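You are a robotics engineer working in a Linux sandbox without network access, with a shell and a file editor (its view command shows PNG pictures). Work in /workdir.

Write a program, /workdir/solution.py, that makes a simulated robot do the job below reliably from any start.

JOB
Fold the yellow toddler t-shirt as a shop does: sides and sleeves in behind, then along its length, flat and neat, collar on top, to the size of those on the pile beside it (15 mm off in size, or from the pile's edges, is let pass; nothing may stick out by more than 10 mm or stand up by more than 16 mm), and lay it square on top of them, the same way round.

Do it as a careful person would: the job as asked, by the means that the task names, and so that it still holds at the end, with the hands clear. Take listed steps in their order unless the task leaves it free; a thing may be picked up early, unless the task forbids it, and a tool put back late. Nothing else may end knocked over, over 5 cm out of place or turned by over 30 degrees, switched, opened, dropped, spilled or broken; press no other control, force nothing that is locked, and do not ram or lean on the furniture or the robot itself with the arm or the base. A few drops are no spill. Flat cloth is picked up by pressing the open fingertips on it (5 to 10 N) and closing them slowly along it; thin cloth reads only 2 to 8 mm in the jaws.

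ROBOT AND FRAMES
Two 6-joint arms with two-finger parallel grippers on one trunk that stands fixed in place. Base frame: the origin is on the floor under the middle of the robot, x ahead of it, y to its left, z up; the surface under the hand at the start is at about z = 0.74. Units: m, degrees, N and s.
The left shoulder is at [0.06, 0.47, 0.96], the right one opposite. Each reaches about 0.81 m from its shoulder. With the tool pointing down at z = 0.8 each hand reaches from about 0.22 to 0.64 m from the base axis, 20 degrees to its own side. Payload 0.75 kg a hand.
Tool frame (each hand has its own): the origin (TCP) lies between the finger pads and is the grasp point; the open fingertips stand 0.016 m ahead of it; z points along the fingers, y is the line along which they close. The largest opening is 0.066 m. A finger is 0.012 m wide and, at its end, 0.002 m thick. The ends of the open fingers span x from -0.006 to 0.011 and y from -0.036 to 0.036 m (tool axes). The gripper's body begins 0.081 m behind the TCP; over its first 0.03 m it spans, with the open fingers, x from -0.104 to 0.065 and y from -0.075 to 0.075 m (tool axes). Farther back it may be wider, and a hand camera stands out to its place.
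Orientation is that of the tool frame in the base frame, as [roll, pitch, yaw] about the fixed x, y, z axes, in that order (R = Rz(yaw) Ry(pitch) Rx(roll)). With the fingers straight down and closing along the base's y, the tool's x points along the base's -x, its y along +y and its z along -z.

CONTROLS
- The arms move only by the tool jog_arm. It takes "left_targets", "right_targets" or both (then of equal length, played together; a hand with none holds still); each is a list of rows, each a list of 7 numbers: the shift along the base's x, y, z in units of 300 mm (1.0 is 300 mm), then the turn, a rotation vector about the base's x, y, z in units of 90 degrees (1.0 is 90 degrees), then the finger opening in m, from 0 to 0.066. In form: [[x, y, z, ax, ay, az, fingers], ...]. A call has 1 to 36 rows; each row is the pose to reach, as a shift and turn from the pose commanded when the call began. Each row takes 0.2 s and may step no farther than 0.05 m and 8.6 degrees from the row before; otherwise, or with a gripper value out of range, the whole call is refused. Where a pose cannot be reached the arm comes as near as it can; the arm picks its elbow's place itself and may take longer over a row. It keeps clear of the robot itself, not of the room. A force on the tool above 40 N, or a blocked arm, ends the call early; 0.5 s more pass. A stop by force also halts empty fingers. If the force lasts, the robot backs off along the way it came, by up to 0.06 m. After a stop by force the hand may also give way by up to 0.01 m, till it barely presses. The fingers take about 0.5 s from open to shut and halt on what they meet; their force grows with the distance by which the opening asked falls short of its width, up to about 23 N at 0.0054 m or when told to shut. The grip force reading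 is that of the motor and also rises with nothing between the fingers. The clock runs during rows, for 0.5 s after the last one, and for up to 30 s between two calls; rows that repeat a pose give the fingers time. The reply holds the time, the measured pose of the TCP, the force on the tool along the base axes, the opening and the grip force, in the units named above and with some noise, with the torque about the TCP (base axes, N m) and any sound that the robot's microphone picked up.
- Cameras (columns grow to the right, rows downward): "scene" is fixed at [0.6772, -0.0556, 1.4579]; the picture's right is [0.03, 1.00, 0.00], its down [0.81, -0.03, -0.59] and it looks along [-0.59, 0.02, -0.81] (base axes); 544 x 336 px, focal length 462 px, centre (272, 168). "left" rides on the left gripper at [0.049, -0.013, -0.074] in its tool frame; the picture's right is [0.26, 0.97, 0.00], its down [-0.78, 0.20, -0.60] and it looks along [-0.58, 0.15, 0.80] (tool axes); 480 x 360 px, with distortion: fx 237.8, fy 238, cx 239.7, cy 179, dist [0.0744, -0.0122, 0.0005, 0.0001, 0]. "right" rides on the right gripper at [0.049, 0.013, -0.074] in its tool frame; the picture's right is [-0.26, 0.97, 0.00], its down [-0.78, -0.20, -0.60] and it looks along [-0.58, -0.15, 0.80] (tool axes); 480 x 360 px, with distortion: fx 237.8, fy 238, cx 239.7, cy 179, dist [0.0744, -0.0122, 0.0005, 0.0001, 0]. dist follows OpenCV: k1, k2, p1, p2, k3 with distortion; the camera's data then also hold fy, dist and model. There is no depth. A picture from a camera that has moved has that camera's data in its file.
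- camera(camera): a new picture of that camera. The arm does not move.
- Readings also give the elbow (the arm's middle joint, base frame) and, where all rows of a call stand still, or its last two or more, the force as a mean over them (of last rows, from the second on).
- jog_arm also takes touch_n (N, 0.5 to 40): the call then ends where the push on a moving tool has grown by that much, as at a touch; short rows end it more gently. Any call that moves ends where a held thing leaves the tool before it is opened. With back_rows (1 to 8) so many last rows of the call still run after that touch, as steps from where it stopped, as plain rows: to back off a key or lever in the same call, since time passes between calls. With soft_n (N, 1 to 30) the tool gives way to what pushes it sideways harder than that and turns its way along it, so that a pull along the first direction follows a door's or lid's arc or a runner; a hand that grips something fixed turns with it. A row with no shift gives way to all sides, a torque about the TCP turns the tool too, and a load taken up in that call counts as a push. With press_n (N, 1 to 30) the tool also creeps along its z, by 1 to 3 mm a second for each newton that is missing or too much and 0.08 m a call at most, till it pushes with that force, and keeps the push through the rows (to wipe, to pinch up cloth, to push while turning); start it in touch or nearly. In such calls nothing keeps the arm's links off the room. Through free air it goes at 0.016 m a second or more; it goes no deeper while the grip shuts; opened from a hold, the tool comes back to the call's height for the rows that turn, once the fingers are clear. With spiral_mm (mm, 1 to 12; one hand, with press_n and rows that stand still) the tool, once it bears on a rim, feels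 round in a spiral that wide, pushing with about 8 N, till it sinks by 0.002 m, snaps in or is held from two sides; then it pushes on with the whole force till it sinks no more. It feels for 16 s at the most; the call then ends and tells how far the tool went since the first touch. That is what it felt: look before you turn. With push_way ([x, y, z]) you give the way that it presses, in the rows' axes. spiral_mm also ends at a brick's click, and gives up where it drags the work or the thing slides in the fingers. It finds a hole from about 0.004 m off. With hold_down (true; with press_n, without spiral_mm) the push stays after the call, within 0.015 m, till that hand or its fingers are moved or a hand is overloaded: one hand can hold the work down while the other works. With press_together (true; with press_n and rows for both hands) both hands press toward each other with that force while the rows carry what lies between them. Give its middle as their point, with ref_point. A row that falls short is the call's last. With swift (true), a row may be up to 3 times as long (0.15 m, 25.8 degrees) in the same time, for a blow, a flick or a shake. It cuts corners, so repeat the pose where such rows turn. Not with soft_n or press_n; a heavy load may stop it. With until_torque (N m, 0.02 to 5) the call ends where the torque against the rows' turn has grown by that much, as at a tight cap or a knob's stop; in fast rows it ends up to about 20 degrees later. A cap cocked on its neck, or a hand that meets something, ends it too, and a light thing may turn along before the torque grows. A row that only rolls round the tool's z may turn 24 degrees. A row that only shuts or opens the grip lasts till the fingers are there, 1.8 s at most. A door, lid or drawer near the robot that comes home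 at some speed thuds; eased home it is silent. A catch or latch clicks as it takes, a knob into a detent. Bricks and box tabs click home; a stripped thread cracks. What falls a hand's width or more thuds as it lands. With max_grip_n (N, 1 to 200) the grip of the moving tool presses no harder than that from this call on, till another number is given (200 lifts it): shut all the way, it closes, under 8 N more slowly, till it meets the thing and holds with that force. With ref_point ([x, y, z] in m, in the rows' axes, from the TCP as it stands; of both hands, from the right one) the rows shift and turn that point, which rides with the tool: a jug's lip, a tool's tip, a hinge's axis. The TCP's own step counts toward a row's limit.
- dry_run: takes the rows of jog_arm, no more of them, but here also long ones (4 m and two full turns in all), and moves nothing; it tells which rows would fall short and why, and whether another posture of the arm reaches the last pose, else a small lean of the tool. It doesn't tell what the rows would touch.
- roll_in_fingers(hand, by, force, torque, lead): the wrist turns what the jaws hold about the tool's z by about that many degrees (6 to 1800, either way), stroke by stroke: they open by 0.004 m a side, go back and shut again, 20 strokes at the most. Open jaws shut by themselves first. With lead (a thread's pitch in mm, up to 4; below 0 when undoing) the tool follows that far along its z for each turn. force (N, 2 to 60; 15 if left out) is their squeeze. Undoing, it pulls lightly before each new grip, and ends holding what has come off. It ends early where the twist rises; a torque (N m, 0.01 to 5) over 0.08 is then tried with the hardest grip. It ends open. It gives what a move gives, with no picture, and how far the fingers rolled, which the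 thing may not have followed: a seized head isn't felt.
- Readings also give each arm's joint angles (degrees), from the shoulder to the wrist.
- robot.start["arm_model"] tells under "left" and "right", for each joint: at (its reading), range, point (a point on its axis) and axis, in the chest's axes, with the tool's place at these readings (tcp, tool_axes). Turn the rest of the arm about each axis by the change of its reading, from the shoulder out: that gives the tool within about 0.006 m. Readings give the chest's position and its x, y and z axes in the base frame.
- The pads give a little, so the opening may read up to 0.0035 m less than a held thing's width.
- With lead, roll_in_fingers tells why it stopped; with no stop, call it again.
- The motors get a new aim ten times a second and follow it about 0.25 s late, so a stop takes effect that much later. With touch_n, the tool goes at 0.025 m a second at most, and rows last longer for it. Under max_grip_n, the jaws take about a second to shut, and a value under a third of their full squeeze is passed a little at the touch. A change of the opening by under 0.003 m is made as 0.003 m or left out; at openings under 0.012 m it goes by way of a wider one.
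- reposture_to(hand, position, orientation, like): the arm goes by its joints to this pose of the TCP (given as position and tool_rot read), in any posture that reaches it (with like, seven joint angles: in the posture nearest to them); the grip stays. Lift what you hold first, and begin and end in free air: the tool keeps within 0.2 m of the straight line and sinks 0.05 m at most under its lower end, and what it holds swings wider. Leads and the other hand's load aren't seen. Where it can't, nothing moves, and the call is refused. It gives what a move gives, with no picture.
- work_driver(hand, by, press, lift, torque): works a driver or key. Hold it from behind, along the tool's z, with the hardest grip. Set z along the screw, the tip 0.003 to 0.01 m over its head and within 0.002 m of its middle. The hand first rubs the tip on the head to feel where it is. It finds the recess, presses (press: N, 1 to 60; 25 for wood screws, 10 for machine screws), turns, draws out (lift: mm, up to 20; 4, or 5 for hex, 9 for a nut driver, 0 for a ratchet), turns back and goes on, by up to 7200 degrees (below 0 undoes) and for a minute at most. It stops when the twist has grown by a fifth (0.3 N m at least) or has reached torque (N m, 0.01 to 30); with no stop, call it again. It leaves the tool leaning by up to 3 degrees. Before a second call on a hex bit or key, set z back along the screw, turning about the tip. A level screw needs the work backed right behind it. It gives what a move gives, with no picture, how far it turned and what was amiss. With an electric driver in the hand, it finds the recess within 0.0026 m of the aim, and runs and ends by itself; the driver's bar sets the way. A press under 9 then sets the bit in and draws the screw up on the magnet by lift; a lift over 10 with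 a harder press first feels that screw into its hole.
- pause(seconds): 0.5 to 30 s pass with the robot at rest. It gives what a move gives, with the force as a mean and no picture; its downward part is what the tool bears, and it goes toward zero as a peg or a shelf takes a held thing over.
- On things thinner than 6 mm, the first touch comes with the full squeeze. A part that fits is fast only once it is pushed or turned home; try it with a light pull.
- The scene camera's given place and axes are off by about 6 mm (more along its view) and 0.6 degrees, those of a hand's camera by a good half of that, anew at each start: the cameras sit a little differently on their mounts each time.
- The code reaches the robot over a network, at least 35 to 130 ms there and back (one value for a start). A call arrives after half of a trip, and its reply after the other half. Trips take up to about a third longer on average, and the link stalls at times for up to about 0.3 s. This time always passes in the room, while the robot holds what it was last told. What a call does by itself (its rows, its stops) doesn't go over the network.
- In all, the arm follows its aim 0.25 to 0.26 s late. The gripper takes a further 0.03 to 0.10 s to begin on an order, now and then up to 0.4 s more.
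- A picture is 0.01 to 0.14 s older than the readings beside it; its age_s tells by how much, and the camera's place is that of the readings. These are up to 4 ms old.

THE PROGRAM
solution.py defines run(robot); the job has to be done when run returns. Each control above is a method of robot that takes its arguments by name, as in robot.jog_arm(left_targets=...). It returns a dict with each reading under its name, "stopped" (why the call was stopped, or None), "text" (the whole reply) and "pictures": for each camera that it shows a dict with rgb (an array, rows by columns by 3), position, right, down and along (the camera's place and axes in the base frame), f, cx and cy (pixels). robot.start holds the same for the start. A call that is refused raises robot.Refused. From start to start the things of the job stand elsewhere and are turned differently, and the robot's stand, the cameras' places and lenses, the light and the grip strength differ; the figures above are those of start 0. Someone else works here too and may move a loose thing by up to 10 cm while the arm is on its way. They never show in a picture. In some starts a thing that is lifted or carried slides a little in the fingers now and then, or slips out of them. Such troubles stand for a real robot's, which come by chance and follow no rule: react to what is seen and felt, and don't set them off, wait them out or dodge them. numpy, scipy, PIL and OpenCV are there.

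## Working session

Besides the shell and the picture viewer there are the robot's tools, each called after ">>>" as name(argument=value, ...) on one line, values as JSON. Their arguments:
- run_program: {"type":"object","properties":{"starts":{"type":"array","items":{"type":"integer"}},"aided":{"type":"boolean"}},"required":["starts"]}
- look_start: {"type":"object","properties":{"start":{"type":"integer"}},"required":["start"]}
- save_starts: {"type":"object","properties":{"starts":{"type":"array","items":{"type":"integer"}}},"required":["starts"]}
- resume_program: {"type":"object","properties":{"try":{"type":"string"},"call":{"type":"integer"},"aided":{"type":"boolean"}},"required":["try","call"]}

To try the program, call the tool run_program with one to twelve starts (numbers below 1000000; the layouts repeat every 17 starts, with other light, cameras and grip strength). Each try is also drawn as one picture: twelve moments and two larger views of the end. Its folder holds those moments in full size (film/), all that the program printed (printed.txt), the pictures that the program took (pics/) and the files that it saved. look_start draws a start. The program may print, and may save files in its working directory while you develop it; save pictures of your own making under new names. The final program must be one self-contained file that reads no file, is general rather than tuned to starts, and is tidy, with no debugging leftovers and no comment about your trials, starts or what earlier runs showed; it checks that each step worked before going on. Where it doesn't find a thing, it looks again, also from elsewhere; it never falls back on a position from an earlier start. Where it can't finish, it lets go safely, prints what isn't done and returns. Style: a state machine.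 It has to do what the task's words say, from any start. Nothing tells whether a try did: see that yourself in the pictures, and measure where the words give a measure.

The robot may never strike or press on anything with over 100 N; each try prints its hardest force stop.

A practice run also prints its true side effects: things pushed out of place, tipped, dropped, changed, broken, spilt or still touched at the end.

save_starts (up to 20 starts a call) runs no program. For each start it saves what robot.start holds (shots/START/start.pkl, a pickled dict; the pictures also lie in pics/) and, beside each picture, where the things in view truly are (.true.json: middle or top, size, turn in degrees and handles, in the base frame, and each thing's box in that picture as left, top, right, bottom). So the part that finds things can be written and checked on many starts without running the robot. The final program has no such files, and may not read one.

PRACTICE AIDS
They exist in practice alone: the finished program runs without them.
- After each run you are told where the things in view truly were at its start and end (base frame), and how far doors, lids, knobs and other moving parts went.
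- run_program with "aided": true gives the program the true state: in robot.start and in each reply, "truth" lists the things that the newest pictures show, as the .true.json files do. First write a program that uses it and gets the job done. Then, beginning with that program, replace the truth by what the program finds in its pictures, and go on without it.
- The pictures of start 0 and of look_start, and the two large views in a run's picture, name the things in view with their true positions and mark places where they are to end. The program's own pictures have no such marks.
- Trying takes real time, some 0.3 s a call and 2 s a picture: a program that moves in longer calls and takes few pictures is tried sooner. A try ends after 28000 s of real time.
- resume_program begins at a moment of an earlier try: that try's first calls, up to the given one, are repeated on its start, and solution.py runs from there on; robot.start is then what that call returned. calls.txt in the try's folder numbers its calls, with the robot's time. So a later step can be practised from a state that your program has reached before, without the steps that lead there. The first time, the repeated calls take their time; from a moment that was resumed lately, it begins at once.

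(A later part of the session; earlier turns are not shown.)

```bash
cd /workdir/dev && cat see3.py
```

```text
import scipy.ndimage as ndi

# Half outline of a flat toddler t-shirt (along from the hem, across from the middle), m.
PATTERN = np.array([[0, 0], [0, 150.3], [233, 150.4], [217, 188], [298.5, 239.4], [311, 225.7], [350, 155.4], [389.4, 61.8],
                    [400.5, 50.3], [389.3, 27.7], [385.7, 0]]) / 1000
# Half outline of a shirt folded as in a shop, in shares of its length and width.
FOLDED = np.array([[-0.5, 0], [-0.487, 0.29], [-0.455, 0.445], [-0.395, 0.48], [0.335, 0.5], [0.4, 0.43], [0.447, 0.315],
                   [0.5, 0.265], [0.47, 0.15], [0.46, 0]])
LENGTH = PATTERN[:, 0].max()
OUTLINE = np.vstack([PATTERN, PATTERN[-2:0:-1] * [1, -1]])


def off_outline(points, polygon):
    """Signed distance of points from a polygon (outside > 0) and the outward normals there."""
    sides = np.roll(polygon, -1, 0) - polygon
    d = points[:, None] - polygon
    r = d - np.clip((d * sides).sum(-1) / (sides * sides).sum(-1), 0, 1)[..., None] * sides
    length = np.linalg.norm(r, axis=-1)
    k, i = length.argmin(1), np.arange(len(points))
    normal = (sides[:, ::-1] * [-1, 1] / np.linalg.norm(sides, axis=1)[:, None])[k]
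    return length[i, k] * np.sign((r[i, k] * normal).sum(1)), normal


class View:
    """One picture, its colour masks and the pose of its camera."""

    def __init__(self, picture, arm=None):
        self.arm = arm
        self.K = np.array([[picture["f"], 0, picture["cx"]], [0, picture.get("fy", picture["f"]), picture["cy"]], [0, 0, 1.0]])
        self.dist = np.array(picture.get("dist", np.zeros(5)), float)
        self.given = (np.array(picture["position"], float),
                      Rot.from_matrix(np.array([picture["right"], picture["down"], picture["along"]]).T).as_matrix())
        self.c, self.R = self.given
        self.nudge = np.zeros(6)
        self.raw = picture["rgb"]
        if arm is not None:
            p, tool, J, _ = arm.fk(arm.q)
            self.chain = np.zeros((6, 12))
            self.chain[:3, :6] = J[:3] + np.cross(J[3:].T, self.c - p).T
            self.chain[3:, :6] = J[3:]
            self.chain[:3, 6:9] = self.chain[3:, 9:] = tool
            self.q, self.opening = arm.q.copy(), arm.opening
        self.place()
        rgb = cv2.GaussianBlur(picture["rgb"].astype(np.float32), (0, 0), 0.7)
        top, low = rgb.max(2), rgb.min(2)
        pale = (low > 0.62 * top) & (top > 0.6 * np.percentile(top, 97))
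        white = np.median(rgb[pale], 0) if pale.sum() > 500 else np.full(3, np.percentile(top, 97) * 0.9)
        self.rgb = rgb = rgb / white
        r, g, b = rgb[..., 0], rgb[..., 1], rgb[..., 2]
        self.yellow = tidy((g - b > 0.22 * r) & (g > 0.60 * r) & (g < r) & (r > 0.45), 200)
        self.blue = tidy((b > 1.3 * r) & (b > 1.05 * g) & (b > 0.2), 200)
        self.dark = (rgb.max(2) < 0.55) & ~self.blue & ~self.yellow
        self.table = (rgb.min(2) > 0.5) & (rgb.min(2) > 0.75 * rgb.max(2))
        self.hand = ndi.binary_dilation(tidy(ndi.binary_opening(self.dark & (g < 0.36) & (g < 1.12 * r + 0.02), iterations=3), 3000), iterations=2)

    def place(self):
        """Update the camera pose from the arm's calibration."""
        c, R = self.given
        if self.arm is not None:
            p0, R0 = self.arm.fk(self.q)[:2]
            p1, R1 = self.arm.fk(self.q + self.arm.offsets)[:2]
            c = p1 + R1 @ (R0.T @ (c - p0) + self.arm.mount[:3])
            R = R1 @ rotv(self.arm.mount[3:]) @ R0.T @ R
        self.c, self.R = c + self.nudge[:3], rotv(self.nudge[3:]) @ R

    def rays(self, pixels):
        if not len(pixels):
            return np.zeros((0, 3))
        flat = cv2.undistortPointsIter(pixels.reshape(-1, 1, 2).astype(float), self.K, self.dist, None, None, (3, 20, 1e-8))
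        return np.c_[flat.reshape(-1, 2), np.ones(len(pixels))]

    def hit(self, rays, z):
        d = rays @ self.R.T
        return self.c + d * ((z - self.c[2]) / np.minimum(d[:, 2], -1e-3))[:, None]

    def pixels(self, points):
        return self.project((points - self.c) @ self.R)

    def project(self, q):
        flat = q[..., :2] / np.maximum(q[..., 2:], 1e-3)
        r2 = np.minimum((flat * flat).sum(-1, keepdims=True), 4)
        return flat * (1 + self.dist[0] * r2 + self.dist[1] * r2 * r2) * self.K[[0, 1], [0, 1]] + self.K[:2, 2]

    def sample(self, image, points):
        uv = self.pixels(points).astype(np.float32)
        return cv2.remap(image.astype(np.float32), uv[..., 0], uv[..., 1], cv2.INTER_LINEAR)

    def border(self, mask, tone, ground):
        """Rays through the border of a mask where the ground mask lies beyond it, and rays a pixel farther along it."""
        contours = cv2.findContours(mask.astype(np.uint8), cv2.RETR_EXTERNAL, cv2.CHAIN_APPROX_NONE)[0]
        if not contours:
            return np.zeros((2, 0, 3))
        at = np.concatenate([c[::2, 0] for c in contours])
        gy, gx = np.gradient(cv2.GaussianBlur(mask.astype(np.float32), (0, 0), 2))
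        out = -np.c_[gx[at[:, 1], at[:, 0]], gy[at[:, 1], at[:, 0]]]
        out /= np.linalg.norm(out, axis=1)[:, None] + 1e-9
        line = (at[:, None] + np.arange(-4, 5.1, 0.5)[None, :, None] * out[:, None]).astype(np.float32)
        profile = cv2.remap(tone, line[..., 0], line[..., 1], cv2.INTER_LINEAR)
        inner, outer = profile[:, :3].mean(1)[:, None], profile[:, -3:].mean(1)[:, None]
        shift = 0.5 * np.clip((profile - outer) / np.maximum(inner - outer, 1e-3), 0, 1).sum(1) - 4.25
        good = cv2.remap(ground.astype(np.uint8), line[:, -4:, 0], line[:, -4:, 1], cv2.INTER_NEAREST).all(1)
        good &= (line.min(1) > 1).all(1) & (line.max(1) < np.array(mask.shape[::-1]) - 2).all(1)
        edge, along = (at + shift[:, None] * out)[good], out[good, ::-1] * [-1, 1]
        return np.array([self.rays(edge), self.rays(edge + along)])

    def fingertips(self):
        """Pairs of a fingertip's corner and the ray on which it shows, both in the tool frame."""
        found, (c, R) = [], self.arm.camera
        for side in (-1, 1):
            corner = np.array([0.0076, side * (self.opening / 2 + 0.0011), 0.0181])
            at, behind = self.project((np.array([corner, corner + [0, side * 0.002, -0.004]]) - c) @ R)
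            origin = at.astype(int) - [38, 48]
            patch = self.rgb[origin[1]:origin[1] + 76, origin[0]:origin[0] + 76].max(2)
            dark = patch < 0.55 * np.percentile(patch, 70)
            blobs, count = ndi.label(ndi.binary_opening(dark))
            if count == 1 and 0.02 < dark.mean() < 0.45:
                pixels = np.argwhere(dark & ndi.binary_dilation(blobs > 0, iterations=3))[:, ::-1]
                ahead = pixels @ unit(at - behind)
                found.append((corner, unit(R @ self.rays(origin + pixels[ahead > ahead.max() - 1.5].mean(0)[None])[0])))
        return found

    def yellow_border(self, on_pile=False):
        return self.border(self.yellow, self.rgb[..., 1] - self.rgb[..., 2], ~(self.hand | self.yellow) if on_pile else self.table)

    def blue_border(self):
        r, g, b = self.rgb.transpose(2, 0, 1)
        return self.border(self.blue, b - (r + g) / 2, ~(self.hand | self.yellow | self.blue) & (r < 1.4 * b))

    def seams(self, points):
        """How much darker than its surroundings the yellow cloth is at these points, and where it is seen."""
        cloth = cv2.erode(self.yellow.astype(np.float32), np.ones((3, 3)))
        red = self.rgb[..., 0] * cloth
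        around = cv2.GaussianBlur(red, (0, 0), 4) / (cv2.GaussianBlur(cloth, (0, 0), 4) + 1e-6)
        return self.sample(np.clip(cloth - red / (around + 1e-6), -0.06, 0.06), points), self.sample(cloth, points)

    def edges(self, border, z, radius=0.0):
        """Rows of x, y and the outward normal along an edge that is rounded about the height z."""
        points, ahead = self.hit(border[0], z), self.hit(border[1], z)
        normal = (ahead - points)[:, 1::-1] * [-1, 1]
        normal /= np.linalg.norm(normal, axis=1)[:, None] + 1e-12
        slant = ((points - self.c)[:, :2] * normal).sum(1) / (self.c[2] - z)
        rows = np.c_[points[:, :2] - normal * radius * (np.hypot(1, slant) - 1)[:, None], normal]
        return rows[np.linalg.norm(points - self.c, axis=1) < 3 * (self.c[2] - z)]


def tidy(mask, least):
    labels, count = ndi.label(ndi.binary_opening(mask))
    keep = np.bincount(labels.ravel(), minlength=count + 1) >= least
    keep[0] = False
    return keep[labels]


def rough_shirt(views):
    """Pose (x, y, yaw) at which the pattern best covers the yellow in the views."""
    cell, xs, ys = 0.01, np.arange(-0.1, 1.1, 0.01), np.arange(-0.8, 0.8, 0.01)
    grid = np.stack(np.broadcast_arrays(xs[:, None], ys[None], TABLE), -1)
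    votes = sum(v.sample(np.where(v.yellow, 1.0, np.where(v.dark, 0.0, -1.0)), grid) for v in views)
    votes = np.clip(votes, -1.5, 1.5).astype(np.float32)
    best = (-np.inf, None)
    for yaw in np.radians(np.arange(-180, 180, 4)):
        shape = (OUTLINE - [0.2, 0]) @ plane(yaw).T
        stamp = np.zeros((65, 65), np.float32)
        cv2.fillPoly(stamp, [np.round((shape[:, ::-1] / cell + 32) * 8).astype(np.int32)], 1, shift=3)
        _, score, _, (j, i) = cv2.minMaxLoc(cv2.matchTemplate(votes, stamp, cv2.TM_CCORR))
        if score > best[0]:
            best = (score, np.r_[np.array([xs[i + 32], ys[j + 32]]) - plane(yaw) @ [0.2, 0], yaw], score / stamp.sum())
    return best[1], best[2]


def plane(yaw):
    return np.array([[math.cos(yaw), -math.sin(yaw)], [math.sin(yaw), math.cos(yaw)]])


ARM_SPREAD = np.r_[np.radians([1.0, 0.6, 0.6, 3.0, 1.5, 2.0]), [0.003] * 3, np.radians([0.3] * 3)]
HAND_SPREAD = np.r_[[0.001] * 3, np.radians([0.15] * 3)]
SCENE_SPREAD = np.r_[[0.008] * 3, np.radians([0.7] * 3)]


def fit_shirt(groups, poses, arms=()):
    """Fit the pattern to the yellow borders. Each group of views has its own shirt pose; the given
    arms are calibrated along the way. Returns the poses and, per group, each view's share of good points."""
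    views = [(k, v, v.yellow_border()[0, ::2]) for k, group in enumerate(groups) for v in group]
    tips = [(v.arm, *tip) for _, v, _ in views if v.arm in arms and v.opening > 0.02 for tip in v.fingertips()]
    poses = np.array(poses, float)
    first_arm = poses.size
    first_view = first_arm + 12 * len(arms)
    size = first_view + 6 * len(views)
    spread = np.concatenate([np.full(first_arm, 1.0)] + [ARM_SPREAD] * len(arms) + [SCENE_SPREAD if v.arm is None else HAND_SPREAD for _, v, _ in views])
    for width in (0.03, 0.03, 0.02, 0.015, 0.01, 0.007, 0.005, 0.003, 0.002, 0.002, 0.002, 0.002):
        now = np.concatenate([np.zeros(first_arm)] + [np.r_[a.offsets, a.mount] for a in arms] + [v.nudge for _, v, _ in views])
        H, g, shares = np.diag(spread ** -2), -now / spread ** 2, []
        for n, (k, view, rays) in enumerate(views):
            view.place()
            P = view.hit(rays, TABLE + 0.003)
            turn, arm_of = plane(poses[k, 2]), P[:, :2] - poses[k, :2]
            miss, normal = off_outline(arm_of @ turn, OUTLINE)
            normal, d = normal @ turn.T, P - view.c
            m = np.c_[normal, -(normal * d[:, :2]).sum(1) / d[:, 2]]
            twist = np.c_[m, np.cross(d, m)]
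            J = np.zeros((len(P), size))
            J[:, 3 * k:3 * k + 3] = np.c_[-normal, normal[:, 0] * arm_of[:, 1] - normal[:, 1] * arm_of[:, 0]]
            J[:, first_view + 6 * n:][:, :6] = twist
            if view.arm in arms:
                J[:, first_arm + 12 * arms.index(view.arm):][:, :12] = twist @ view.chain
            noise = 0.0015 + np.linalg.norm(d, axis=1) * np.linalg.norm(m, axis=1) / view.K[0, 0]
            weight = (noise ** 2 + width ** 2) ** -1 * (1 + (miss / (1.5 * width)) ** 2) ** -2
            H += J.T @ (J * weight[:, None])
            g -= J.T @ (miss * weight)
            near = np.abs(miss) < 0.1
            shares.append((k, (np.abs(miss) < 0.004).sum(), near.sum()))
        for arm, corner, ray in tips:
            ray, d = rotv(arm.mount[3:]) @ ray, corner - arm.camera[0] - arm.mount[:3]
            across = np.eye(3) - np.outer(ray, ray)
            miss = across @ d
            J = np.c_[across, np.cross(np.eye(3), d).T]
            weight = 0.001 ** -2 * (1 + miss @ miss / (0.7 * width) ** 2) ** -2
            k = first_arm + 12 * arms.index(arm) + 6
            H[k:k + 6, k:k + 6] += weight * J.T @ J
            g[k:k + 6] += weight * J.T @ miss
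        step = np.linalg.solve(H, g)
        poses += step[:first_arm].reshape(-1, 3)
        for n, arm in enumerate(arms):
            arm.offsets = arm.offsets + step[first_arm + 12 * n:][:6]
            arm.mount = arm.mount + step[first_arm + 12 * n + 6:][:6]
        for n, (_, view, _) in enumerate(views):
            view.nudge = view.nudge + step[first_view + 6 * n:][:6]
    for _, view, _ in views:
        view.place()
    return poses, shares


def match(edges, polygon, pose):
    """How far each edge point lies outside the polygon at that pose, and whether it faces the same way."""
    turn = plane(pose[2])
    miss, normal = off_outline((edges[:, :2] - pose[:2]) @ turn, polygon)
    return miss, (normal * (edges[:, 2:] @ turn)).sum(1) > 0.7


def fit_outline(edges, shape, guess, slack, search=0.0):
    """Fit x, y, yaw and the sizes of shape(*sizes) to edge points, after a search of shifts up to the given one.
    Returns them with the edge points that agree."""
    guess, slack = np.array(guess, float), np.array(slack, float)
    p = guess.copy()
    if len(edges) < 10:
        return p, edges[:0]
    if search:
        few, polygon = edges[::1 + len(edges) // 80], shape(*p[3:])
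        steps = np.arange(-round(search / 0.008), round(search / 0.008) + 1) * 0.008
        shifts = np.stack(np.meshgrid(steps, steps, [0], [0], [0])[:4], -1).reshape(-1, 4)
        miss, same = match((few - shifts[:, None]).reshape(-1, 4), polygon, p)
        score = (same * np.exp(-(miss / 0.007) ** 2)).reshape(len(shifts), -1).mean(1)
        p[:2] += shifts[np.argmax(score - 0.05 * (shifts ** 2).sum(1) / search ** 2), :2]
    for width in (0.015, 0.012, 0.008, 0.006, 0.004, 0.004, 0.003):
        miss, same = match(edges, shape(*p[3:]), p)
        J = np.array([match(edges, shape(*q[3:]), q)[0] - miss for q in p + 1e-5 * np.eye(len(p))]).T.clip(-2e-5, 2e-5) / 1e-5
        weight = same * (1 + (miss / width) ** 2) ** -2 / (0.004 ** 2 + width ** 2)
        p -= np.linalg.solve(J.T @ (J * weight[:, None]) + np.diag(slack ** -2), J.T @ (miss * weight) + (p - guess) / slack ** 2)
    miss, same = match(edges, shape(*p[3:]), p)
    return p, edges[same & (abs(miss) < 0.004)]


def half_outline(hem=None, top=None):
    """One side of the shirt: flat, or folded in along a line at these distances from the middle."""
    if hem is None:
        return PATTERN
    shoulder = np.interp(top, PATTERN[7:5:-1, 1], PATTERN[7:5:-1, 0])
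    return np.vstack([[[0, 0], [0, hem], [shoulder, top]], PATTERN[7:]])


def joined(left, right):
    return np.vstack([left, right[-2:0:-1] * [1, -1]])


def strip_outline(left_hem, left_top, right_hem, right_top, short=0.0):
    """The shirt with both sides in, less a length at its lower end; the origin stays at the hem."""
    polygon = joined(half_outline(left_hem, left_top), half_outline(right_hem, right_top))
    polygon[polygon[:, 0] == 0, 0] = short
    return polygon


def pack_outline(length, width):
    """A folded shirt about its middle, the collar ahead."""
    return joined(FOLDED, FOLDED) * [length, width]


def patch_middle(views, colour, z):
    """Middle and area of the largest patch of a colour, seen as lying at the height z."""
    xs, ys = np.arange(0.0, 1.0, 0.005), np.arange(-0.9, 0.9, 0.005)
    grid = np.stack(np.broadcast_arrays(xs[:, None], ys[None], z), -1)
    votes = sum(v.sample(np.where(getattr(v, colour), 1.0, np.where(v.dark, 0.0, -0.9)), grid)
                * (np.linalg.norm(grid - v.c, axis=-1) < 2.5 * (v.c[2] - z)) for v in views)
    labels, count = ndi.label(votes > 0)
    if not count:
        return None, 0.0
    patch = labels == 1 + np.bincount(labels.ravel())[1:].argmax()
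    return grid[patch].mean(0)[:2], patch.sum() * 0.005 ** 2


def fit_pack(edges, middle, size=(0.195, 0.176)):
    """Fit a folded shirt that may be turned any way: x, y, yaw, length, width, and the edge points that agree."""
    edges = edges[np.linalg.norm(edges[:, :2] - middle, axis=1) < 0.18]
    yaw = np.angle(((edges[:, 2] + 1j * edges[:, 3]) ** 4).sum()) / 4
    fits = [fit_outline(edges, pack_outline, [*middle, yaw + k * math.pi / 2, *size], [0.05, 0.05, 0.2, 0.01, 0.01]) for k in (0, 1, -1, 2)]
    scores = [np.exp(-(match(good, pack_outline(*p[3:]), p)[0] / 0.002) ** 2).sum() for p, good in fits]
    LOG(f"    turns {np.round(scores)}")
    return fits[np.argmax(scores)]


def find_collar(views, frame, z):
    """Where the neck's seams show near the frame's far end: the back of the neck (u, v), the turn, and how clearly."""
    cell, half = 0.001, 75
    us, vs = np.arange(-0.06, 0.2, cell), np.arange(-0.14, 0.14, cell)
    grid = np.stack(np.broadcast_arrays(us[:, None], vs[None], z), -1) @ frame.R.T + frame.o
    seen = [view.seams(grid) for view in views]
    front, back = np.linspace(-0.055, 0.055, 50), np.linspace(-0.036, 0.036, 20)
    lines = [np.c_[-0.059 + 11.5 * front ** 2 + 500 * front ** 4, front], np.c_[-0.016 + 2.5 * back ** 2, back]]
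    best = (-np.inf,)
    for yaw in np.radians(np.arange(-15, 15.1, 3)):
        stamp = np.zeros((2 * half + 1,) * 2, np.float32)
        cv2.polylines(stamp, [np.round((line @ plane(yaw).T / cell + half)[:, ::-1] * 8).astype(np.int32) for line in lines], False, 1, 1, shift=3)
        stamp = cv2.GaussianBlur(stamp / stamp.sum(), (0, 0), 1.5)
        dark, cover = (sum(cv2.matchTemplate(pair[k], stamp, cv2.TM_CCORR) for pair in seen) for k in (0, 1))
        _, score, _, (j, i) = cv2.minMaxLoc(dark / np.maximum(cover, 1.0))
        best = max(best, (score, us[i + half], vs[j + half], math.degrees(yaw)))
    return np.array(best[1:3]), best[3], best[0]



def relief(views, frame, cell=0.002):
    """Heights of the cloth over the frame, from where the views' textures agree. Returns u, v and height as grids."""
    steps = np.arange(-0.12, 0.12, cell / 1.5)
    u, v = np.meshgrid(steps, steps, indexing="ij")
    ground = np.stack([u, v, 0 * u], -1) @ frame.R.T + frame.o
    textures = []
    for view in views:
        tone = np.log(view.rgb.mean(2) + 0.04)
        detail = cv2.GaussianBlur(tone, (0, 0), 0.6) - cv2.GaussianBlur(tone, (0, 0), 3)
        detail /= np.sqrt(cv2.GaussianBlur(detail ** 2, (0, 0), 3) + 1e-5)
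        textures.append((detail, ~ndi.binary_dilation(view.hand, iterations=4)))
    heights, scores = np.arange(-0.009, 0.066, 0.0015), []
    for z in heights:
        seen = [(view.sample(detail, ground + z * UP), view.sample(free, ground + z * UP) > 0.99) for view, (detail, free) in zip(views, textures)]
        count = sum(free.astype(np.float32) for _, free in seen)
        agree = sum(tone * free for tone, free in seen) ** 2 - sum(tone ** 2 * free for tone, free in seen)
        scores.append(cv2.GaussianBlur(agree, (0, 0), 4) / (cv2.GaussianBlur(count * (count - 1), (0, 0), 4) + 1))
    scores = ndi.gaussian_filter1d(np.array(scores), 1, axis=0)
    return u, v, np.where(scores.max(0) > 0.15, heights[scores.argmax(0)], np.nan)
```

```bash
cd /workdir/dev && cat exp6.py; cat e12.py
```

```text
Nip = namedtuple("Nip", "at out width rot")
STAGE = Frame([0.282, 0.0], 0)
PILE_TOP = TABLE + 0.04
NECK = PATTERN[-1, 0]

def frame_of(p): return Frame(p[:2], math.degrees(p[2]))
def pose_of(F): return [*F.o[:2], math.radians(F.yaw)]
def placed(F, polygon): return polygon @ F.R[:2, :2].T + F.o[:2]
def tilted(yaw, toward, lean): return rotv(np.cross(toward, UP) * math.radians(lean)) @ attitude(yaw)
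def yellow_edges(views, z, radius=0.0): return np.concatenate([v.edges(v.yellow_border(), z, radius) for v in views])
def near(edges, at, radius): return edges[np.linalg.norm(edges[:, :2] - at[:2], axis=1) < radius]
def nip(arm, at, out, width, R, scoop=4.0):
    R = rotv(np.cross(UP, out) * math.radians(scoop)) @ R
    return Nip(at, out, width, arm.within_reach(at + out * 0.025, R, R[:, 1]))
def jaws(n, share, z, push=0.0):
    y = n.rot[:, 1] * np.sign(n.rot[:, 1] @ n.out); half = n.width * share / 2
    tip = n.at + y * half; tip[2] = n.at[2] + z + abs(y[2]) * half + 0.006 * abs(n.rot[2, 0])
    return Pose(tip, n.rot, 2 * half, push)
def corners(M):
    def keep(E):
        u, v = ((E[:, :2] - M.o[:2]) @ M.R[:2, :2]).T
        return E[(u > -0.05) | (abs(v) > 0.06)]
    return keep
PACKED = np.array([(-.5, 0), (-.5, .44), (-.46, .5), (.41, .5), (.43, .45), (.45, .33), (.5, .28), (.455, .15), (.44, 0)])
def packed(length, width): return joined(PACKED, PACKED) * [length, width]
def mm(x): return np.round(1000 * np.asarray(x, float)).astype(int).tolist()

class Job:
    def __init__(s, robot, c):
        s.g = Rig(robot); s.arms = s.g.arms; s.c = c; s.folds = {"left": (), "right": ()}
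    def things(s):
        t = s.g.seen["truth"]; t = t["things"] if isinstance(t, dict) else t
        return {x["name"].split()[1]: x for x in t}
    def check(s, tag, F):
        T = s.g.truth()
        if T: LOG(f"    FIT {tag} neck err {mm((F.at(NECK + 0.002, 0) - T['neck'])[:2])} at {F.o.round(3)} {F.yaw:.1f}")
    def snap(s, cams=HANDS): return [View(s.g.pic(c), s.arms.get(c)) for c in cams]
    def view(s, poses, tag="view"):
        s.g.go(poses, tag=tag, step=0.045, turn=8)
        return s.snap(list(poses))
    def view_from(s, x, y, z, yaw, lean):
        return s.view({h: Pose(np.array([x, a.side * y, z]), attitude(-a.side * yaw, lean), 0.066) for h, a in s.arms.items()})
    def fit_flat(s, V):
        P, sh = fit_shirt(s.groups + [V], s.poses + [rough_shirt(V)[0]], list(s.arms.values()))
        for a in s.arms.values(): a.goal = Pose(*a.where(), a.goal.grip)
        s.groups.append(V); s.poses = list(P); s.F = frame_of(P[-1]); s.check("flat", s.F)
    def survey(s):
        V = [View(p, s.arms.get(c)) for c, p in s.g.robot.start["pictures"].items()]
        for v in [(0.42, 0.13, 1.10, 0, 0), (0.34, 0.14, 0.95, 25, -10), (0.42, 0.17, 1.02, 75, 5), (0.50, 0.17, 0.95, 35, 15)]:
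            V += s.view_from(*v)
        s.groups, s.poses = [], []; s.fit_flat(V); s.size = np.array([0.199, 0.18]); s.drags = s.slides = 0
        return "stage"
    def stage(s):
        g, F = s.g, s.F
        if s.drags == 2 or (abs(F.o[0] - STAGE.o[0]) < 0.008 and abs(F.at(0.3, 0)[1]) < 0.016 and abs(F.yaw) < 4.5): return "left_hem"
        def at(Fr, z, push=0):
            tips = {h: Fr.at(0.30, a.side * 0.135, z) for h, a in s.arms.items()}
            return {h: Pose(tips[h], a.within_reach(tips[h], attitude(Fr.yaw - a.side * 45)), 0.0, push) for h, a in s.arms.items()}
        N = Frame(STAGE.o - [0, 0.3 * math.sin(math.radians(-0.1 * F.yaw)), 0], -0.1 * F.yaw); s.drags += 1
        g.go(at(F, 0.03), hold=1, learn=1, tag="hover", step=0.045)
        g.go(at(F, 0.004), at(F, 0.004, 2), at(N, 0.004, 2), at(N, 0.004, 2), at(N, 0.004), at(N, 0.012), at(N, 0.04), step=0.012, tag="drag")
        s.fit_flat(s.view_from(0.55, 0.15, 0.95, 20, 10) + s.view_from(0.36, 0.14, 1.0, 0, -5))
        return "stage"
    def outline(s): return joined(half_outline(*s.folds["left"]), half_outline(*s.folds["right"]))
    def pinch(s, nips, polygon, edge=(0.743, 0.0), hover=0.04, tag="pinch", force=8, tries=3, depth=0.002, search=0.04, aside={}, keep=None, least=0.0, along=None):
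        g = s.g; nips = dict(nips); done = {}; base = dict(nips)
        P = lambda f, z, push=0: {h: jaws(n, f, z, push) for h, n in nips.items()}
        for attempt in range(tries):
            for look in range(2):
                g.go({**P(1, hover + 0.03 * (look == 0)), **aside}, {**P(1, hover), **aside}, hold=1, learn=1, tag=tag + " hover", step=0.045, turn=8); far = 0
                for h, n in nips.items():
                    E = near(yellow_edges(s.snap([h]), *edge), n.at, 0.1); shape = polygon - base[h].at[:2]
                    if keep: E = keep(E)
                    p, good = fit_outline(E, lambda: shape, [*n.at[:2], 0], [0.02, 0.02, 0.12 if search > 0.03 else 0.03], search)
                    LOG(f"    NEAR {tag} {h} {mm(p[:2] - base[h].at[:2])} {math.degrees(p[2]):.1f} {len(good)}/{len(E)} span {np.linalg.eigvalsh(good[:, 2:].T @ good[:, 2:]).round()}")
                    if len(good) >= 20:
                        if along is not None: p[:2] -= along[:2] * ((p[:2] - base[h].at[:2]) @ along[:2])
                        far = max(far, np.linalg.norm(p[:2] - n.at[:2])); nips[h] = n._replace(at=np.r_[p[:2], n.at[2]] - 0.004 * attempt * n.out)
                if far < 0.045: break
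            g.go(P(1, hover * 0.8), P(1, 0.014), P(1, depth), P(1, depth, 2), step=0.015, hold=1, tag=tag + " press")
            for h in nips:
                a = s.arms[h]; give = float(a.fk(a.q)[2][2] ** 2 @ a.GIVE)
                a.bias[2] += np.clip((a.force[2] - force) * give, -0.007, 0.006)
            g.play({h: [jaws(n, f, depth, 2) for f in [1, 1, *np.linspace(1, 0, 9)[1:], 0, 0]] for h, n in nips.items()}, tag=tag + " shut")
            LOG("    PINCH " + tag + " " + str({h: (s.arms[h].opening, g.last[h + "_finger_force"]) for h in nips}))
            for h in list(nips):
                s.arms[h].bias[2] = 0
                if s.arms[h].opening > 0.0008 and s.arms[h].opening + 0.0001 * g.last[h + '_finger_force'] > least: done[h] = nips.pop(h)
            if not nips: break
            g.go(P(1, depth + 0.003), P(1, 0.03), n=3, tag="again"); aside = {}
        return {**nips, **done}
    def swing(s, ends, height=0.8, n=18, **kw):
        paths = {}
        for h, end in ends.items():
            a = s.g.now(h, push=0); r = np.linalg.norm((end.tip - a.tip)[:2]) / 2; paths[h] = []
            for t in np.linspace(0, 1, n + 1)[1:]:
                tip = a.tip + (end.tip - a.tip) * (1 - math.cos(math.pi * t)) / 2 + UP * height * r * math.sin(math.pi * t)
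                paths[h].append(Pose(tip, s.arms[h].within_reach(tip, blend(a, end, t).rot), 0.0))
        s.g.play(paths, learn=0.7, **kw)
    def let_go(s, hands, ahead, opening, sweep, rise=0.0, tag="off", shift=0.0, peek=False):
        g = s.g; d = ahead * sweep + UP * rise; first = ahead * shift
        g.go({h: g.now(h, first, grip=opening) for h in hands}, n=2, tag="open")
        if peek: s.snap(hands)
        g.go({h: g.now(h, d - first) for h in hands}, {h: g.now(h, d - first + UP * 0.06) for h in hands}, step=0.03, n=3, tag=tag)
    def hem(s, h):
        F, a, c = s.F, s.arms[h], s.c["hem"][h == "right"]; V = a.side * F.R[:, 1]; other = HANDS[a.side > 0]; gather = c["hg"]
        u, v = c["hu"], PATTERN[1, 1] - gather
        aside = {other: Pose(np.array([0.33, -a.side * 0.24, 1.0]), attitude(0, -5), 0.066)}
        s.pinch({h: nip(a, F.at(u, a.side * v), V, gather + 0.016, attitude(F.yaw))}, placed(F, s.outline()), tag="hem", aside=aside, search=0.024)
        end = lambda off, z: Pose(F.at(u + 0.003, a.side * (s.size[1] + off - v), z), tilted(F.yaw, V, c["hl"]), 0.0)
        s.swing({h: end(c["ho"] - c["over"], c["hz"] + 0.008 * (c["over"] > 0))}, n=12, tag="arc")
        if c["over"]: s.g.go({h: end(c["ho"], c["hz"])}, n=2, tag="back")
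        
        s.let_go([h], -V, c["hop"], c["hs"], c["hr"])
    def corner(s, h, tag):
        T = s.g.truth(); a = s.arms[h]
        if T:
            own = (np.array(T["own_corners"][:2]) - s.F.o) @ s.F.R * [1, a.side, 1]
            LOG(f"    CORNER {h} {tag} {mm(own[own[:, 1].argmax()])} tip {mm((a.where()[0] - s.F.o) @ s.F.R * [1, a.side, 1])} top {mm(T['top_z'] - TABLE)} o {a.opening}")
    def sleeve(s, h):
        F, a, c = s.F, s.arms[h], s.c; U, V = F.R[:, 0], a.side * F.R[:, 1]; other = HANDS[a.side > 0]
        u, v = 0.292, PATTERN[4, 1] - c["sg"]; d = -0.025 * U
        s.pinch({h: nip(a, F.at(u, a.side * v) + d, V, c["sg"] + 0.013, attitude(F.yaw))}, placed(F, s.outline()) + d[:2], tag="sleeve")
        s.swing({h: Pose(F.at(u, a.side * (s.size[1] + (0.035 if a.side > 0 else 0.025) - v), 0.02 if a.side > 0 else 0.028), attitude(F.yaw), 0.0)}, tag="arc")
        s.let_go([h], -V, c["so"], c["ss"], 0.004); s.folds[h] = (s.size[1] / 2,) * 2
    def left_hem(s): s.hem("left"); return "left_sleeve"
    def left_sleeve(s):
        s.sleeve("left")
        V = s.view({"left": Pose(np.array([0.54, 0.03, 0.98]), attitude(0, 0), 0.066)}, "half") + s.snap(["right"]); E = yellow_edges(V, 0.744, 0.003)
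        p, good = fit_outline(E, lambda a, b: joined(half_outline(a, b), PATTERN), [*pose_of(s.F), *s.folds["left"]], [0.03, 0.03, 0.1, 0.015, 0.015], 0.024)
        LOG(f"    HALF moved {mm(p[:2] - s.F.o[:2])} {math.degrees(p[2]) - s.F.yaw:.1f} folds {mm(p[3:])} {len(good)}/{len(E)}")
        s.F = frame_of(p); s.folds["left"] = tuple(p[3:]); s.check("half", s.F); s.g.save("half")
        s.g.go({"left": Pose(np.array([0.42, 0.19, 1.0]), attitude(0, 0), 0.066)}, step=0.045, tag="clear")
        return "right_hem"
    def right_hem(s): s.hem("right"); return "right_sleeve"
    def right_sleeve(s):
        s.sleeve("right"); s.g.go({"right": Pose(np.array([0.50, -0.12, 0.92]), attitude(0, 0), 0.066)}, step=0.045, tag="clear")
        return "length"
    def pair(s, F, u, half, z, grip, lean=0.0, tilt=16):
        U, W = F.R[:, 0], F.R[:, 1]
        return {h: Pose(F.at(u, a.side * half, z), rotv(np.cross(U, UP) * math.radians(lean)) @ tilted(F.yaw + a.side * 90, -a.side * W, tilt), grip) for h, a in s.arms.items()}
    def length(s):
        g, c = s.g, s.c
        V = s.view(s.pair(s.F, 0.17, 0.11, 0.21, 0.066), "strip"); E = yellow_edges(V, 0.746, 0.005)
        p, good = fit_outline(E, strip_outline, [*pose_of(s.F), *s.folds["left"], *s.folds["right"], 0], [0.03, 0.03, 0.1, 0.015, 0.015, 0.015, 0.015, 0.005], 0.024)
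        LOG(f"    STRIP moved {mm(p[:2] - s.F.o[:2])} {math.degrees(p[2]) - s.F.yaw:.1f} folds {mm(p[3:])} {len(good)}/{len(E)}")
        s.corner("left", "strip"); s.corner("right", "strip")
        F = frame_of(p); s.check("strip", F); g.save("strip"); U, W = F.R[:, 0], F.R[:, 1]; polygon = strip_outline(*p[3:]); gather = c["lg"]
        edge = {"left": p[3], "right": p[5]}; R = s.pair(F, 0, 0, 0, 0)
        nips = s.pinch({h: nip(a, F.at(p[7] + gather, a.side * (edge[h] - c["lv"])), -U, gather + 0.014, R[h].rot, c["ls"]) for h, a in s.arms.items()},
                       placed(F, polygon), edge=(0.746, 0.005), hover=0.045, tag="length", force=7, search=0.016)
        g.save("hem"); T0 = g.truth(); half = (nips["left"].at - nips["right"].at) @ W / 2; grip_u = p[7] + gather
        mid = (nips["left"].at + nips["right"].at) / 2; C = Frame(mid, F.yaw); back = c["back"]
        g.go(*[s.pair(C, u, half, z, 0.0) for u, z in [(0, 0.03), (-0.5 * back, 0.08), (-back, 0.125), (0.01 - back, 0.16), (0.08 - back, 0.172), (0.16 - back, 0.155)]], step=0.028, learn=0.5, tag="pull")
        at = F.at(NECK - 0.045 - back, 0); E = near(yellow_edges(s.snap(), 0.746, 0.005), at, 0.14); shape = polygon - [NECK, 0]
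        q, good = fit_outline(E, lambda: shape, [*at[:2], p[2]], [0.03, 0.02, 0.05], 0.04)
        LOG(f"    COLLAR {mm(q[:2] - at[:2])} {math.degrees(q[2] - p[2]):.1f} {len(good)}/{len(E)} held {[a.opening for a in s.arms.values()]}")
        F = frame_of(q); F = Frame(F.at(-NECK, 0), F.yaw); s.check("collar", F)
        F = Frame(F.at(0, (p[4] - p[6]) / 2), F.yaw); end = LENGTH - c["short"] - grip_u; z = c["lz"]
        E = Frame(F.at(end, -c["pre"] * 0.9), F.yaw - math.degrees(c["pre"] / 0.19)); U = E.R[:, 0]
        g.go(s.pair(E, -0.055, half, 0.125, 0.0), s.pair(E, -0.02, half, 0.08, 0.0), s.pair(E, 0, half, z, 0.0), step=0.022, hold=1, learn=0.8, tag="over"); g.truth()
        s.let_go(HANDS, U, c["lo"], c["lsw"], 0.004)
        V = s.view(s.pair(F, 0.29, 0.10, 0.17, 0.066), "pack") + s.view(s.pair(F, 0.335, 0.10, 0.17, 0.066), "pack")
        s.pack_size = np.array([0.192, 0.178]); s.find_pack(V, Frame(F.at(LENGTH - s.size[0] / 2, 0), F.yaw), "pack"); g.save("pack")
        return "crease" if c["crease"] else "pile"
    def crease(s):
        g, F = s.g, s.pack; L, B = s.pack_size; path = []
        at = lambda u, v, z: {"right": Pose(F.at(u, v, z), s.arms["right"].within_reach(F.at(u, v, z), attitude(F.yaw)), 0.066)}
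        g.go({"left": Pose(np.array([0.40, 0.25, 0.90]), attitude(0, 0), 0.066), "right": Pose(F.at(0, -0.1, 0.15), attitude(20), 0.066)}, step=0.045, turn=8, tag="crease hover")
        g.go(at(0.016 - L / 2, -0.04, 0.06), hold=1, learn=1, step=0.045, turn=8, tag="crease hover")
        for u, v in [(0.018 - L / 2, -0.04), (0.018 - L / 2, 0.04), (0.06, 0.036), (0.06, -0.036)]: path += [at(u, v, 0.05), at(u, v, 0.004), at(u, v, 0.004), at(u, v, 0.05)]
        g.go(*path, step=0.04, tag="crease"); s.snap(["right"]); s.result("creased", F)
        return "pile"
    def over_pile(s, P, v, u=0.025): return Pose(np.r_[P.at(u, v)[:2], PILE_TOP + 0.19], tilted(P.yaw - 90, P.R[:, 1], 12), 0.066)
    def find_pack(s, V, M, tag):
        E = corners(M)(near(yellow_edges(V, 0.753, 0.010), M.o, 0.2))
        p, good = fit_outline(E, packed, [*pose_of(M), *s.pack_size], [0.03, 0.03, 0.2, 0.012, 0.012], 0.032)
        LOG(f"    FIND {tag} {mm((np.r_[p[:2], 0] - M.o) @ M.R)[:2]} {math.degrees(p[2]) - M.yaw:.1f} size {mm(p[3:])} at {p[:2].round(3)} {len(good)}/{len(E)}")
        s.pack, s.pack_size = frame_of(p), p[3:]; s.result(tag, s.pack)
    def find_pile(s, V, tag):
        middle, area = patch_middle(V, "blue", PILE_TOP - 0.01); B = s.things()["blue"]
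        E = np.concatenate([v.edges(v.blue_border(), PILE_TOP - 0.009, 0.008) for v in V])
        p, good = fit_pack(E, middle) if tag == "far" else fit_outline(E, pack_outline, [*pose_of(s.P), 0.191, 0.172], [0.05, 0.05, 0.1, 0.004, 0.004], 0.024); s.P = frame_of(p); s.P.o[2] = PILE_TOP
        s.T = Frame(B["centre"], B["yaw"] + 90); s.T.o[2] = PILE_TOP
        LOG(f"    PILE {tag} err {mm((s.P.o - s.T.o) @ s.T.R)[:2]} {s.P.yaw - s.T.yaw:.1f} size {mm(p[3:])} {len(good)}/{len(E)} {B['centre']} {B['yaw'] + 90}")
        if np.linalg.norm(s.T.o - s.P.o) > 0.015 or abs(s.T.yaw - s.P.yaw) > 4: s.P = s.T; LOG("    GUARD")
    def pile(s):
        s.g.go({"left": Pose(np.array([0.40, 0.25, 0.90]), attitude(0, 0), 0.066), "right": Pose(np.array([0.40, -0.33, 1.05]), attitude(-90, -5), 0.066)}, step=0.045, turn=8, tag="pile0")
        s.find_pile(s.snap(["right"]), "far")
        return "slide"
    def steer(s, tag):
        a = s.arms["right"]; bias = a.bias.copy()
        for _ in range(2):
            e = a.error() * [1, 1, 0, 0, 0, 1]
            if np.linalg.norm(e[:2]) < 0.0025 and abs(e[5]) < math.radians(1.2): break
            a.bias += e; s.g.go({"right": a.goal}, n=2, tag=tag + " steer")
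        a.bias = bias
    def slide(s):
        g, c, a, F = s.g, s.c, s.arms["right"], s.pack
        def beside(): 
            G = Frame(s.P.at(0, 0.19 + c["pre"] / 4), s.P.yaw); G.o[0] = max(G.o[0], 0.275)
            if np.linalg.norm((G.at(c["pu"], 0.085) - a.shoulder)[:2]) > 0.61: c["es"] = 4; G = Frame(s.P.at(0, 0.184 + c["pre"] / 4), s.P.yaw)
            return G
        G = beside(); a.reach = 0.592
        turn = G.yaw - F.yaw; z = c["sz"]
        at = lambda t, z: {"right": Pose(F.o + (G.o - F.o) * t + UP * z, attitude(F.yaw + turn * t), 0.066)}
        g.go({"right": Pose(F.at(0, 0, 0.15) - [0, 0.1 * (s.slides == 0), 0], attitude(F.yaw), 0.066)}, at(0, 0.09), at(0, 0.055), step=0.045, turn=8, hold=1, learn=1, tag="slide hover")
        g.go(at(0, z), step=0.02, hold=1, tag="slide press")
        g.go(*[at(t, z) for t in np.linspace(0, 1, 5)[1:]], step=0.018, turn=7, hold=1, tag="slide"); s.steer("slide")
        g.go(at(1, z), at(1, 0.07), step=0.02, tag="up")
        V = [s.view({"right": s.over_pile(G, v)}, "slid")[0] for v in (0.02, -0.06, -0.16, -0.24)]
        s.find_pile(V[2:], "near"); G = beside(); s.find_pack(V[:2], G, "slid"); s.result("slidT", Frame(s.T.at(0, 0.19), s.T.yaw)); g.save("slid")
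        off = (s.pack.o - G.o) @ G.R; s.slides += 1
        return "slide" if s.slides < 2 and (abs(off[0]) > 0.007 or not -0.008 < off[1] < 0.014 or abs(s.pack.yaw - G.yaw) > 3.5) else "haul"
    def haul(s):
        g, c, a, F, P = s.g, s.c, s.arms["right"], s.pack, s.P; inner = c["inner"]; B = 0.18 + c["pre"] / 2; D = -P.R[:, 1]
        eye = {"left": Pose(np.array([0.40, 0.21, 0.85]), attitude(-90, 30), 0.066)}
        n = s.pinch({"right": nip(a, F.at(c["pu"], B / 2 - inner), F.R[:, 1], inner + 0.018, attitude(F.yaw), c["es"])}, placed(F, packed(s.pack_size[0], B)),
                    edge=(0.753, 0.01), hover=0.06, tag="edge", depth=0.004, force=6, search=0.0, keep=corners(F), aside=eye, least=0.0062, along=F.R[:, 0])["right"]
        g.save("edge"); g.pic("left"); u0, v0 = ((n.at - P.o) @ P.R)[:2]; end = -0.077 - 0.85 * (0.03 - inner) - c["pre"] / 4
        share = lambda v: np.clip((v - 0.06) / (v0 - 0.06), 0, 1)
        def pose(v, z, lean):
            tip = P.at(c["pu"] + (u0 - c["pu"]) * share(v), v, z - 0.04)
            return {"right": Pose(tip, rotv(np.cross(D, UP) * math.radians(lean - c["es"])) @ rz((P.yaw - F.yaw) * (1 - share(v))) @ n.rot, 0.0)}
        g.go(pose(v0 - 0.005, 0.035, c["es"]), pose(v0 - 0.03, 0.07, 0), step=0.018, learn=0.5, tag="lift"); g.pic("left"); LOG(f"    LIFTED {a.opening}")
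        for bl in (c["bl"], c["bl"] + 12, c["bl"] + 25, 0):
            if g.can_reach("right", [pose(*w)["right"] for w in ((0.1, 0.1, 0), (0.0, 0.15, bl / 2), (end, 0.06, bl), (end - 0.05, 0.07, bl))]): break
        way = {"C": [[(v0 - 0.08, 0.11, 0), (0.10, 0.14, 0), (0.035, 0.165, 0)], [(-0.02, 0.15, bl / 3), (end + 0.022, 0.11, 0.7 * bl), (end + 0.008, 0.07, bl)]],
               "D": [[(v0 - 0.08, 0.11, 0), (0.10, 0.15, 0), (0.06, 0.195, 0)], [(0, 0.18, bl / 3), (end + 0.027, 0.125, 0.7 * bl), (end + 0.008, 0.07, bl)]]}[c["way"]]
        for part in way:
            g.go(*[pose(*w) for w in part], step=0.018, learn=0.6, tag="haul", hold=int(part is way[-1]))
            g.pic("left")
        V = s.snap(["right"])[0]; E = V.edges(V.blue_border(), PILE_TOP - 0.009, 0.008); u, v = ((E[:, :2] - P.o[:2]) @ P.R[:2, :2]).T
        v = v[(E[:, 2:] @ D[:2] > 0.8) & (abs(u) < 0.07) & (abs(v + 0.086) < 0.03)]; moved = np.clip(np.median(v) + 0.0825, -0.02, 0.008) if len(v) > 12 else 0.0
        LOG(f"    HELD {a.opening} lean {bl} edge {len(v)} moved {mm(moved)}"); s.result("held", s.T)
        g.go(pose(end + moved, c["ez"], bl), n=2, hold=1, tag="land"); s.snap(["right"]); s.result("landed", s.T)
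        s.let_go(["right"], D, 0.02, 0.05, 0.008, shift=0.004); s.P = Frame(P.at(0, moved), P.yaw); s.P.o[2] = PILE_TOP
        s.inspect("laid"); g.save("laid")
        return "pat"
    def result(s, tag, F):
        T = s.g.truth(); B = s.things().get("blue", {})
        if B and F is getattr(s, "T", None): F = s.T = Frame(B["centre"], B["yaw"] + 90); F.o[2] = PILE_TOP
        loc = lambda q: mm((np.array(q) - F.o) @ F.R)
        if T: LOG(f"    RESULT {tag} top {mm(T['top_z'] - F.o[2])} c {loc(T['centre'])} box {[loc(q) for q in T['corners']]} neck {loc(T['neck'])} own {[loc(q) for q in T['own_corners']]} blue {B.get('centre')} {B.get('yaw')}")
    def inspect(s, tag):
        V = [s.view({"right": s.over_pile(s.P, v, u)}, tag)[0] for u, v in ((0.025, -0.10), (-0.01, -0.035), (0.05, -0.035), (0.025, 0.03))]
        s.result(tag, s.T); s.g.pic("left"); s.neck, yaw, score = find_collar(V, s.P, 0.013)
        E = near(np.concatenate([v.edges(v.yellow_border(True), PILE_TOP + 0.012, 0.009) for v in V]), s.P.o, 0.18)
        uv, n = (E[:, :2] - s.P.o[:2]) @ s.P.R[:2, :2], E[:, 2:] @ s.P.R[:2, :2]; out = []
        for k, sign, lo, hi in ((1, 1, -0.08, -0.02), (1, 1, 0.02, 0.075), (1, -1, -0.08, -0.02), (1, -1, 0.02, 0.075), (0, -1, 0.055, 0.085), (0, -1, -0.085, -0.055)):
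            m = (n[:, k] * sign > 0.7) & (uv[:, k] * sign > 0.05) & (uv[:, 1 - k] > lo) & (uv[:, 1 - k] < hi); out.append(np.median(uv[m, k]) if m.sum() > 3 else sign * 0.09)
        s.sides = np.array(out); LOG(f"    SEEN {tag} neck {mm(s.neck)} {yaw:.0f} {score:.3f} left {mm(out[:2])} right {mm(out[2:4])} fold {mm(out[4:])}")
    def on_pile(s, u, v, z, yaw=0.0, grip=0.066):
        P = s.P
        return {"right": Pose(P.at(u, v, z), tilted(P.yaw - 90 + yaw, P.R[:, 0], -10 * (P.at(u, v)[0] < 0.28)), grip)}
    def pat(s):
        g, c, at = s.g, s.c, s.on_pile; path = []; fl, fr = np.clip(s.sides[4:], -0.11, -0.075); mid = np.clip(s.sides[:4].mean(), -0.015, 0.015)
        g.go(at(-0.045, 0.066, 0.06), hold=1, learn=1, step=0.045, turn=8, tag="pat hover")
        spots = [((fl + fr) / 2 + (fl - fr) * v / 0.14 + c["pf"] + 0.033, mid + v) for v in (0.068, 0.025, -0.025, -0.068)] + [(0.036, mid + v) for v in (-0.062, 0.0, 0.062)]
        for u, v in spots: path += [at(u, v, 0.05), at(u, v, c["pz"]), at(u, v, c["pz"]), at(u, v, 0.05)]
        g.go(*path, step=0.047, tag="pat"); s.inspect("patted"); g.save("patted")
        return "nudge"
    def nudge(s):
        g, c, at = s.g, s.c, s.on_pile; z = c["nz"]; dv = -s.neck[1]
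        if abs(dv) < 0.006: return "again"
        u = 0.03; v = -0.04 * np.sign(-dv); turn = math.degrees(dv / 0.185); d = dv * (u + 0.095) / 0.185
        g.go(at(u, v, 0.055), hold=1, learn=1, step=0.045, turn=8, tag="nudge hover")
        g.go(at(u, v, z), at(u, v, z), at(u, v + d, z, turn), step=0.02, n=2, tag="nudge"); s.steer("nudge")
        g.go(at(u, v + d, z, turn), at(u, v + d, 0.05, turn), step=0.025, tag="up"); s.snap(["right"]); s.result(f"nudged", s.T)
        return "again"
    def again(s):
        g, c, at = s.g, s.c, s.on_pile; path = []; fl, fr = np.clip(s.sides[4:], -0.11, -0.075); mid = np.clip(s.sides[:4].mean(), -0.015, 0.015)
        g.go(at(-0.045, 0.046, 0.06), hold=1, learn=1, step=0.045, turn=8, tag="pat hover")
        for u, v in [((fl + fr) / 2 + (fl - fr) * v / 0.14 + 0.034 - c["pf"] + 0.033, mid + v) for v in (0.047, 0.0, -0.047, -0.075)]: path += [at(u, v, 0.05), at(u, v, 0.001), at(u, v, 0.001), at(u, v, 0.05)]
        g.go(*path, step=0.049, tag="pat"); s.inspect("end")
        return None
H = dict(hg=0.023, hu=0.017, ho=0.008, over=0.02, hz=0.010, hl=0, hop=0.018, hs=0.035, hr=0.0)
BASE = dict(sg=0.025, so=0.02, ss=0.025, lg=0.02, lv=0.022, ls=6, back=0.045, short=0.016, lz=0.04, lo=0.024, lsw=0.025,
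            sz=0.010, ez=0.06, hem=[H, H], pz=0.004, nz=0.008)
KEYS = "pre pu inner way bl es crease pf".split()
VARIANTS = [
    (0.000, -.012, .026, "C", -35, 8, 1, .012),
    (0.012, -.012, .030, "C", -50, 8, 0, .022),
    (0.022, -.012, .034, "C", -35, 11, 1, .012),
    (0.000, .02, .026, "D", -50, 11, 0, .022),
    (0.012, .02, .030, "D", -35, 8, 1, .022),
    (0.022, .02, .036, "C", -50, 8, 0, .012),
    (0.000, -.012, .026, "D", -50, 8, 0, .022),
    (0.012, -.012, .030, "D", -35, 11, 1, .012),
    (0.022, -.012, .034, "D", -50, 8, 0, .022),
    (0.000, .02, .026, "C", -35, 8, 1, .012),
    (0.012, .02, .030, "C", -50, 11, 0, .012),
    (0.012, .005, .028, "C", -50, 8, 1, .022),
]
def run(robot):
    k = (start_no() // 17) % 12; v = dict(zip(KEYS, VARIANTS[k])); c = dict(BASE, **v); LOG(str(v))
    job = Job(robot, c); state = "survey"
    try:
        while state: state = getattr(job, state)()
    finally: job.g.save("last")
```

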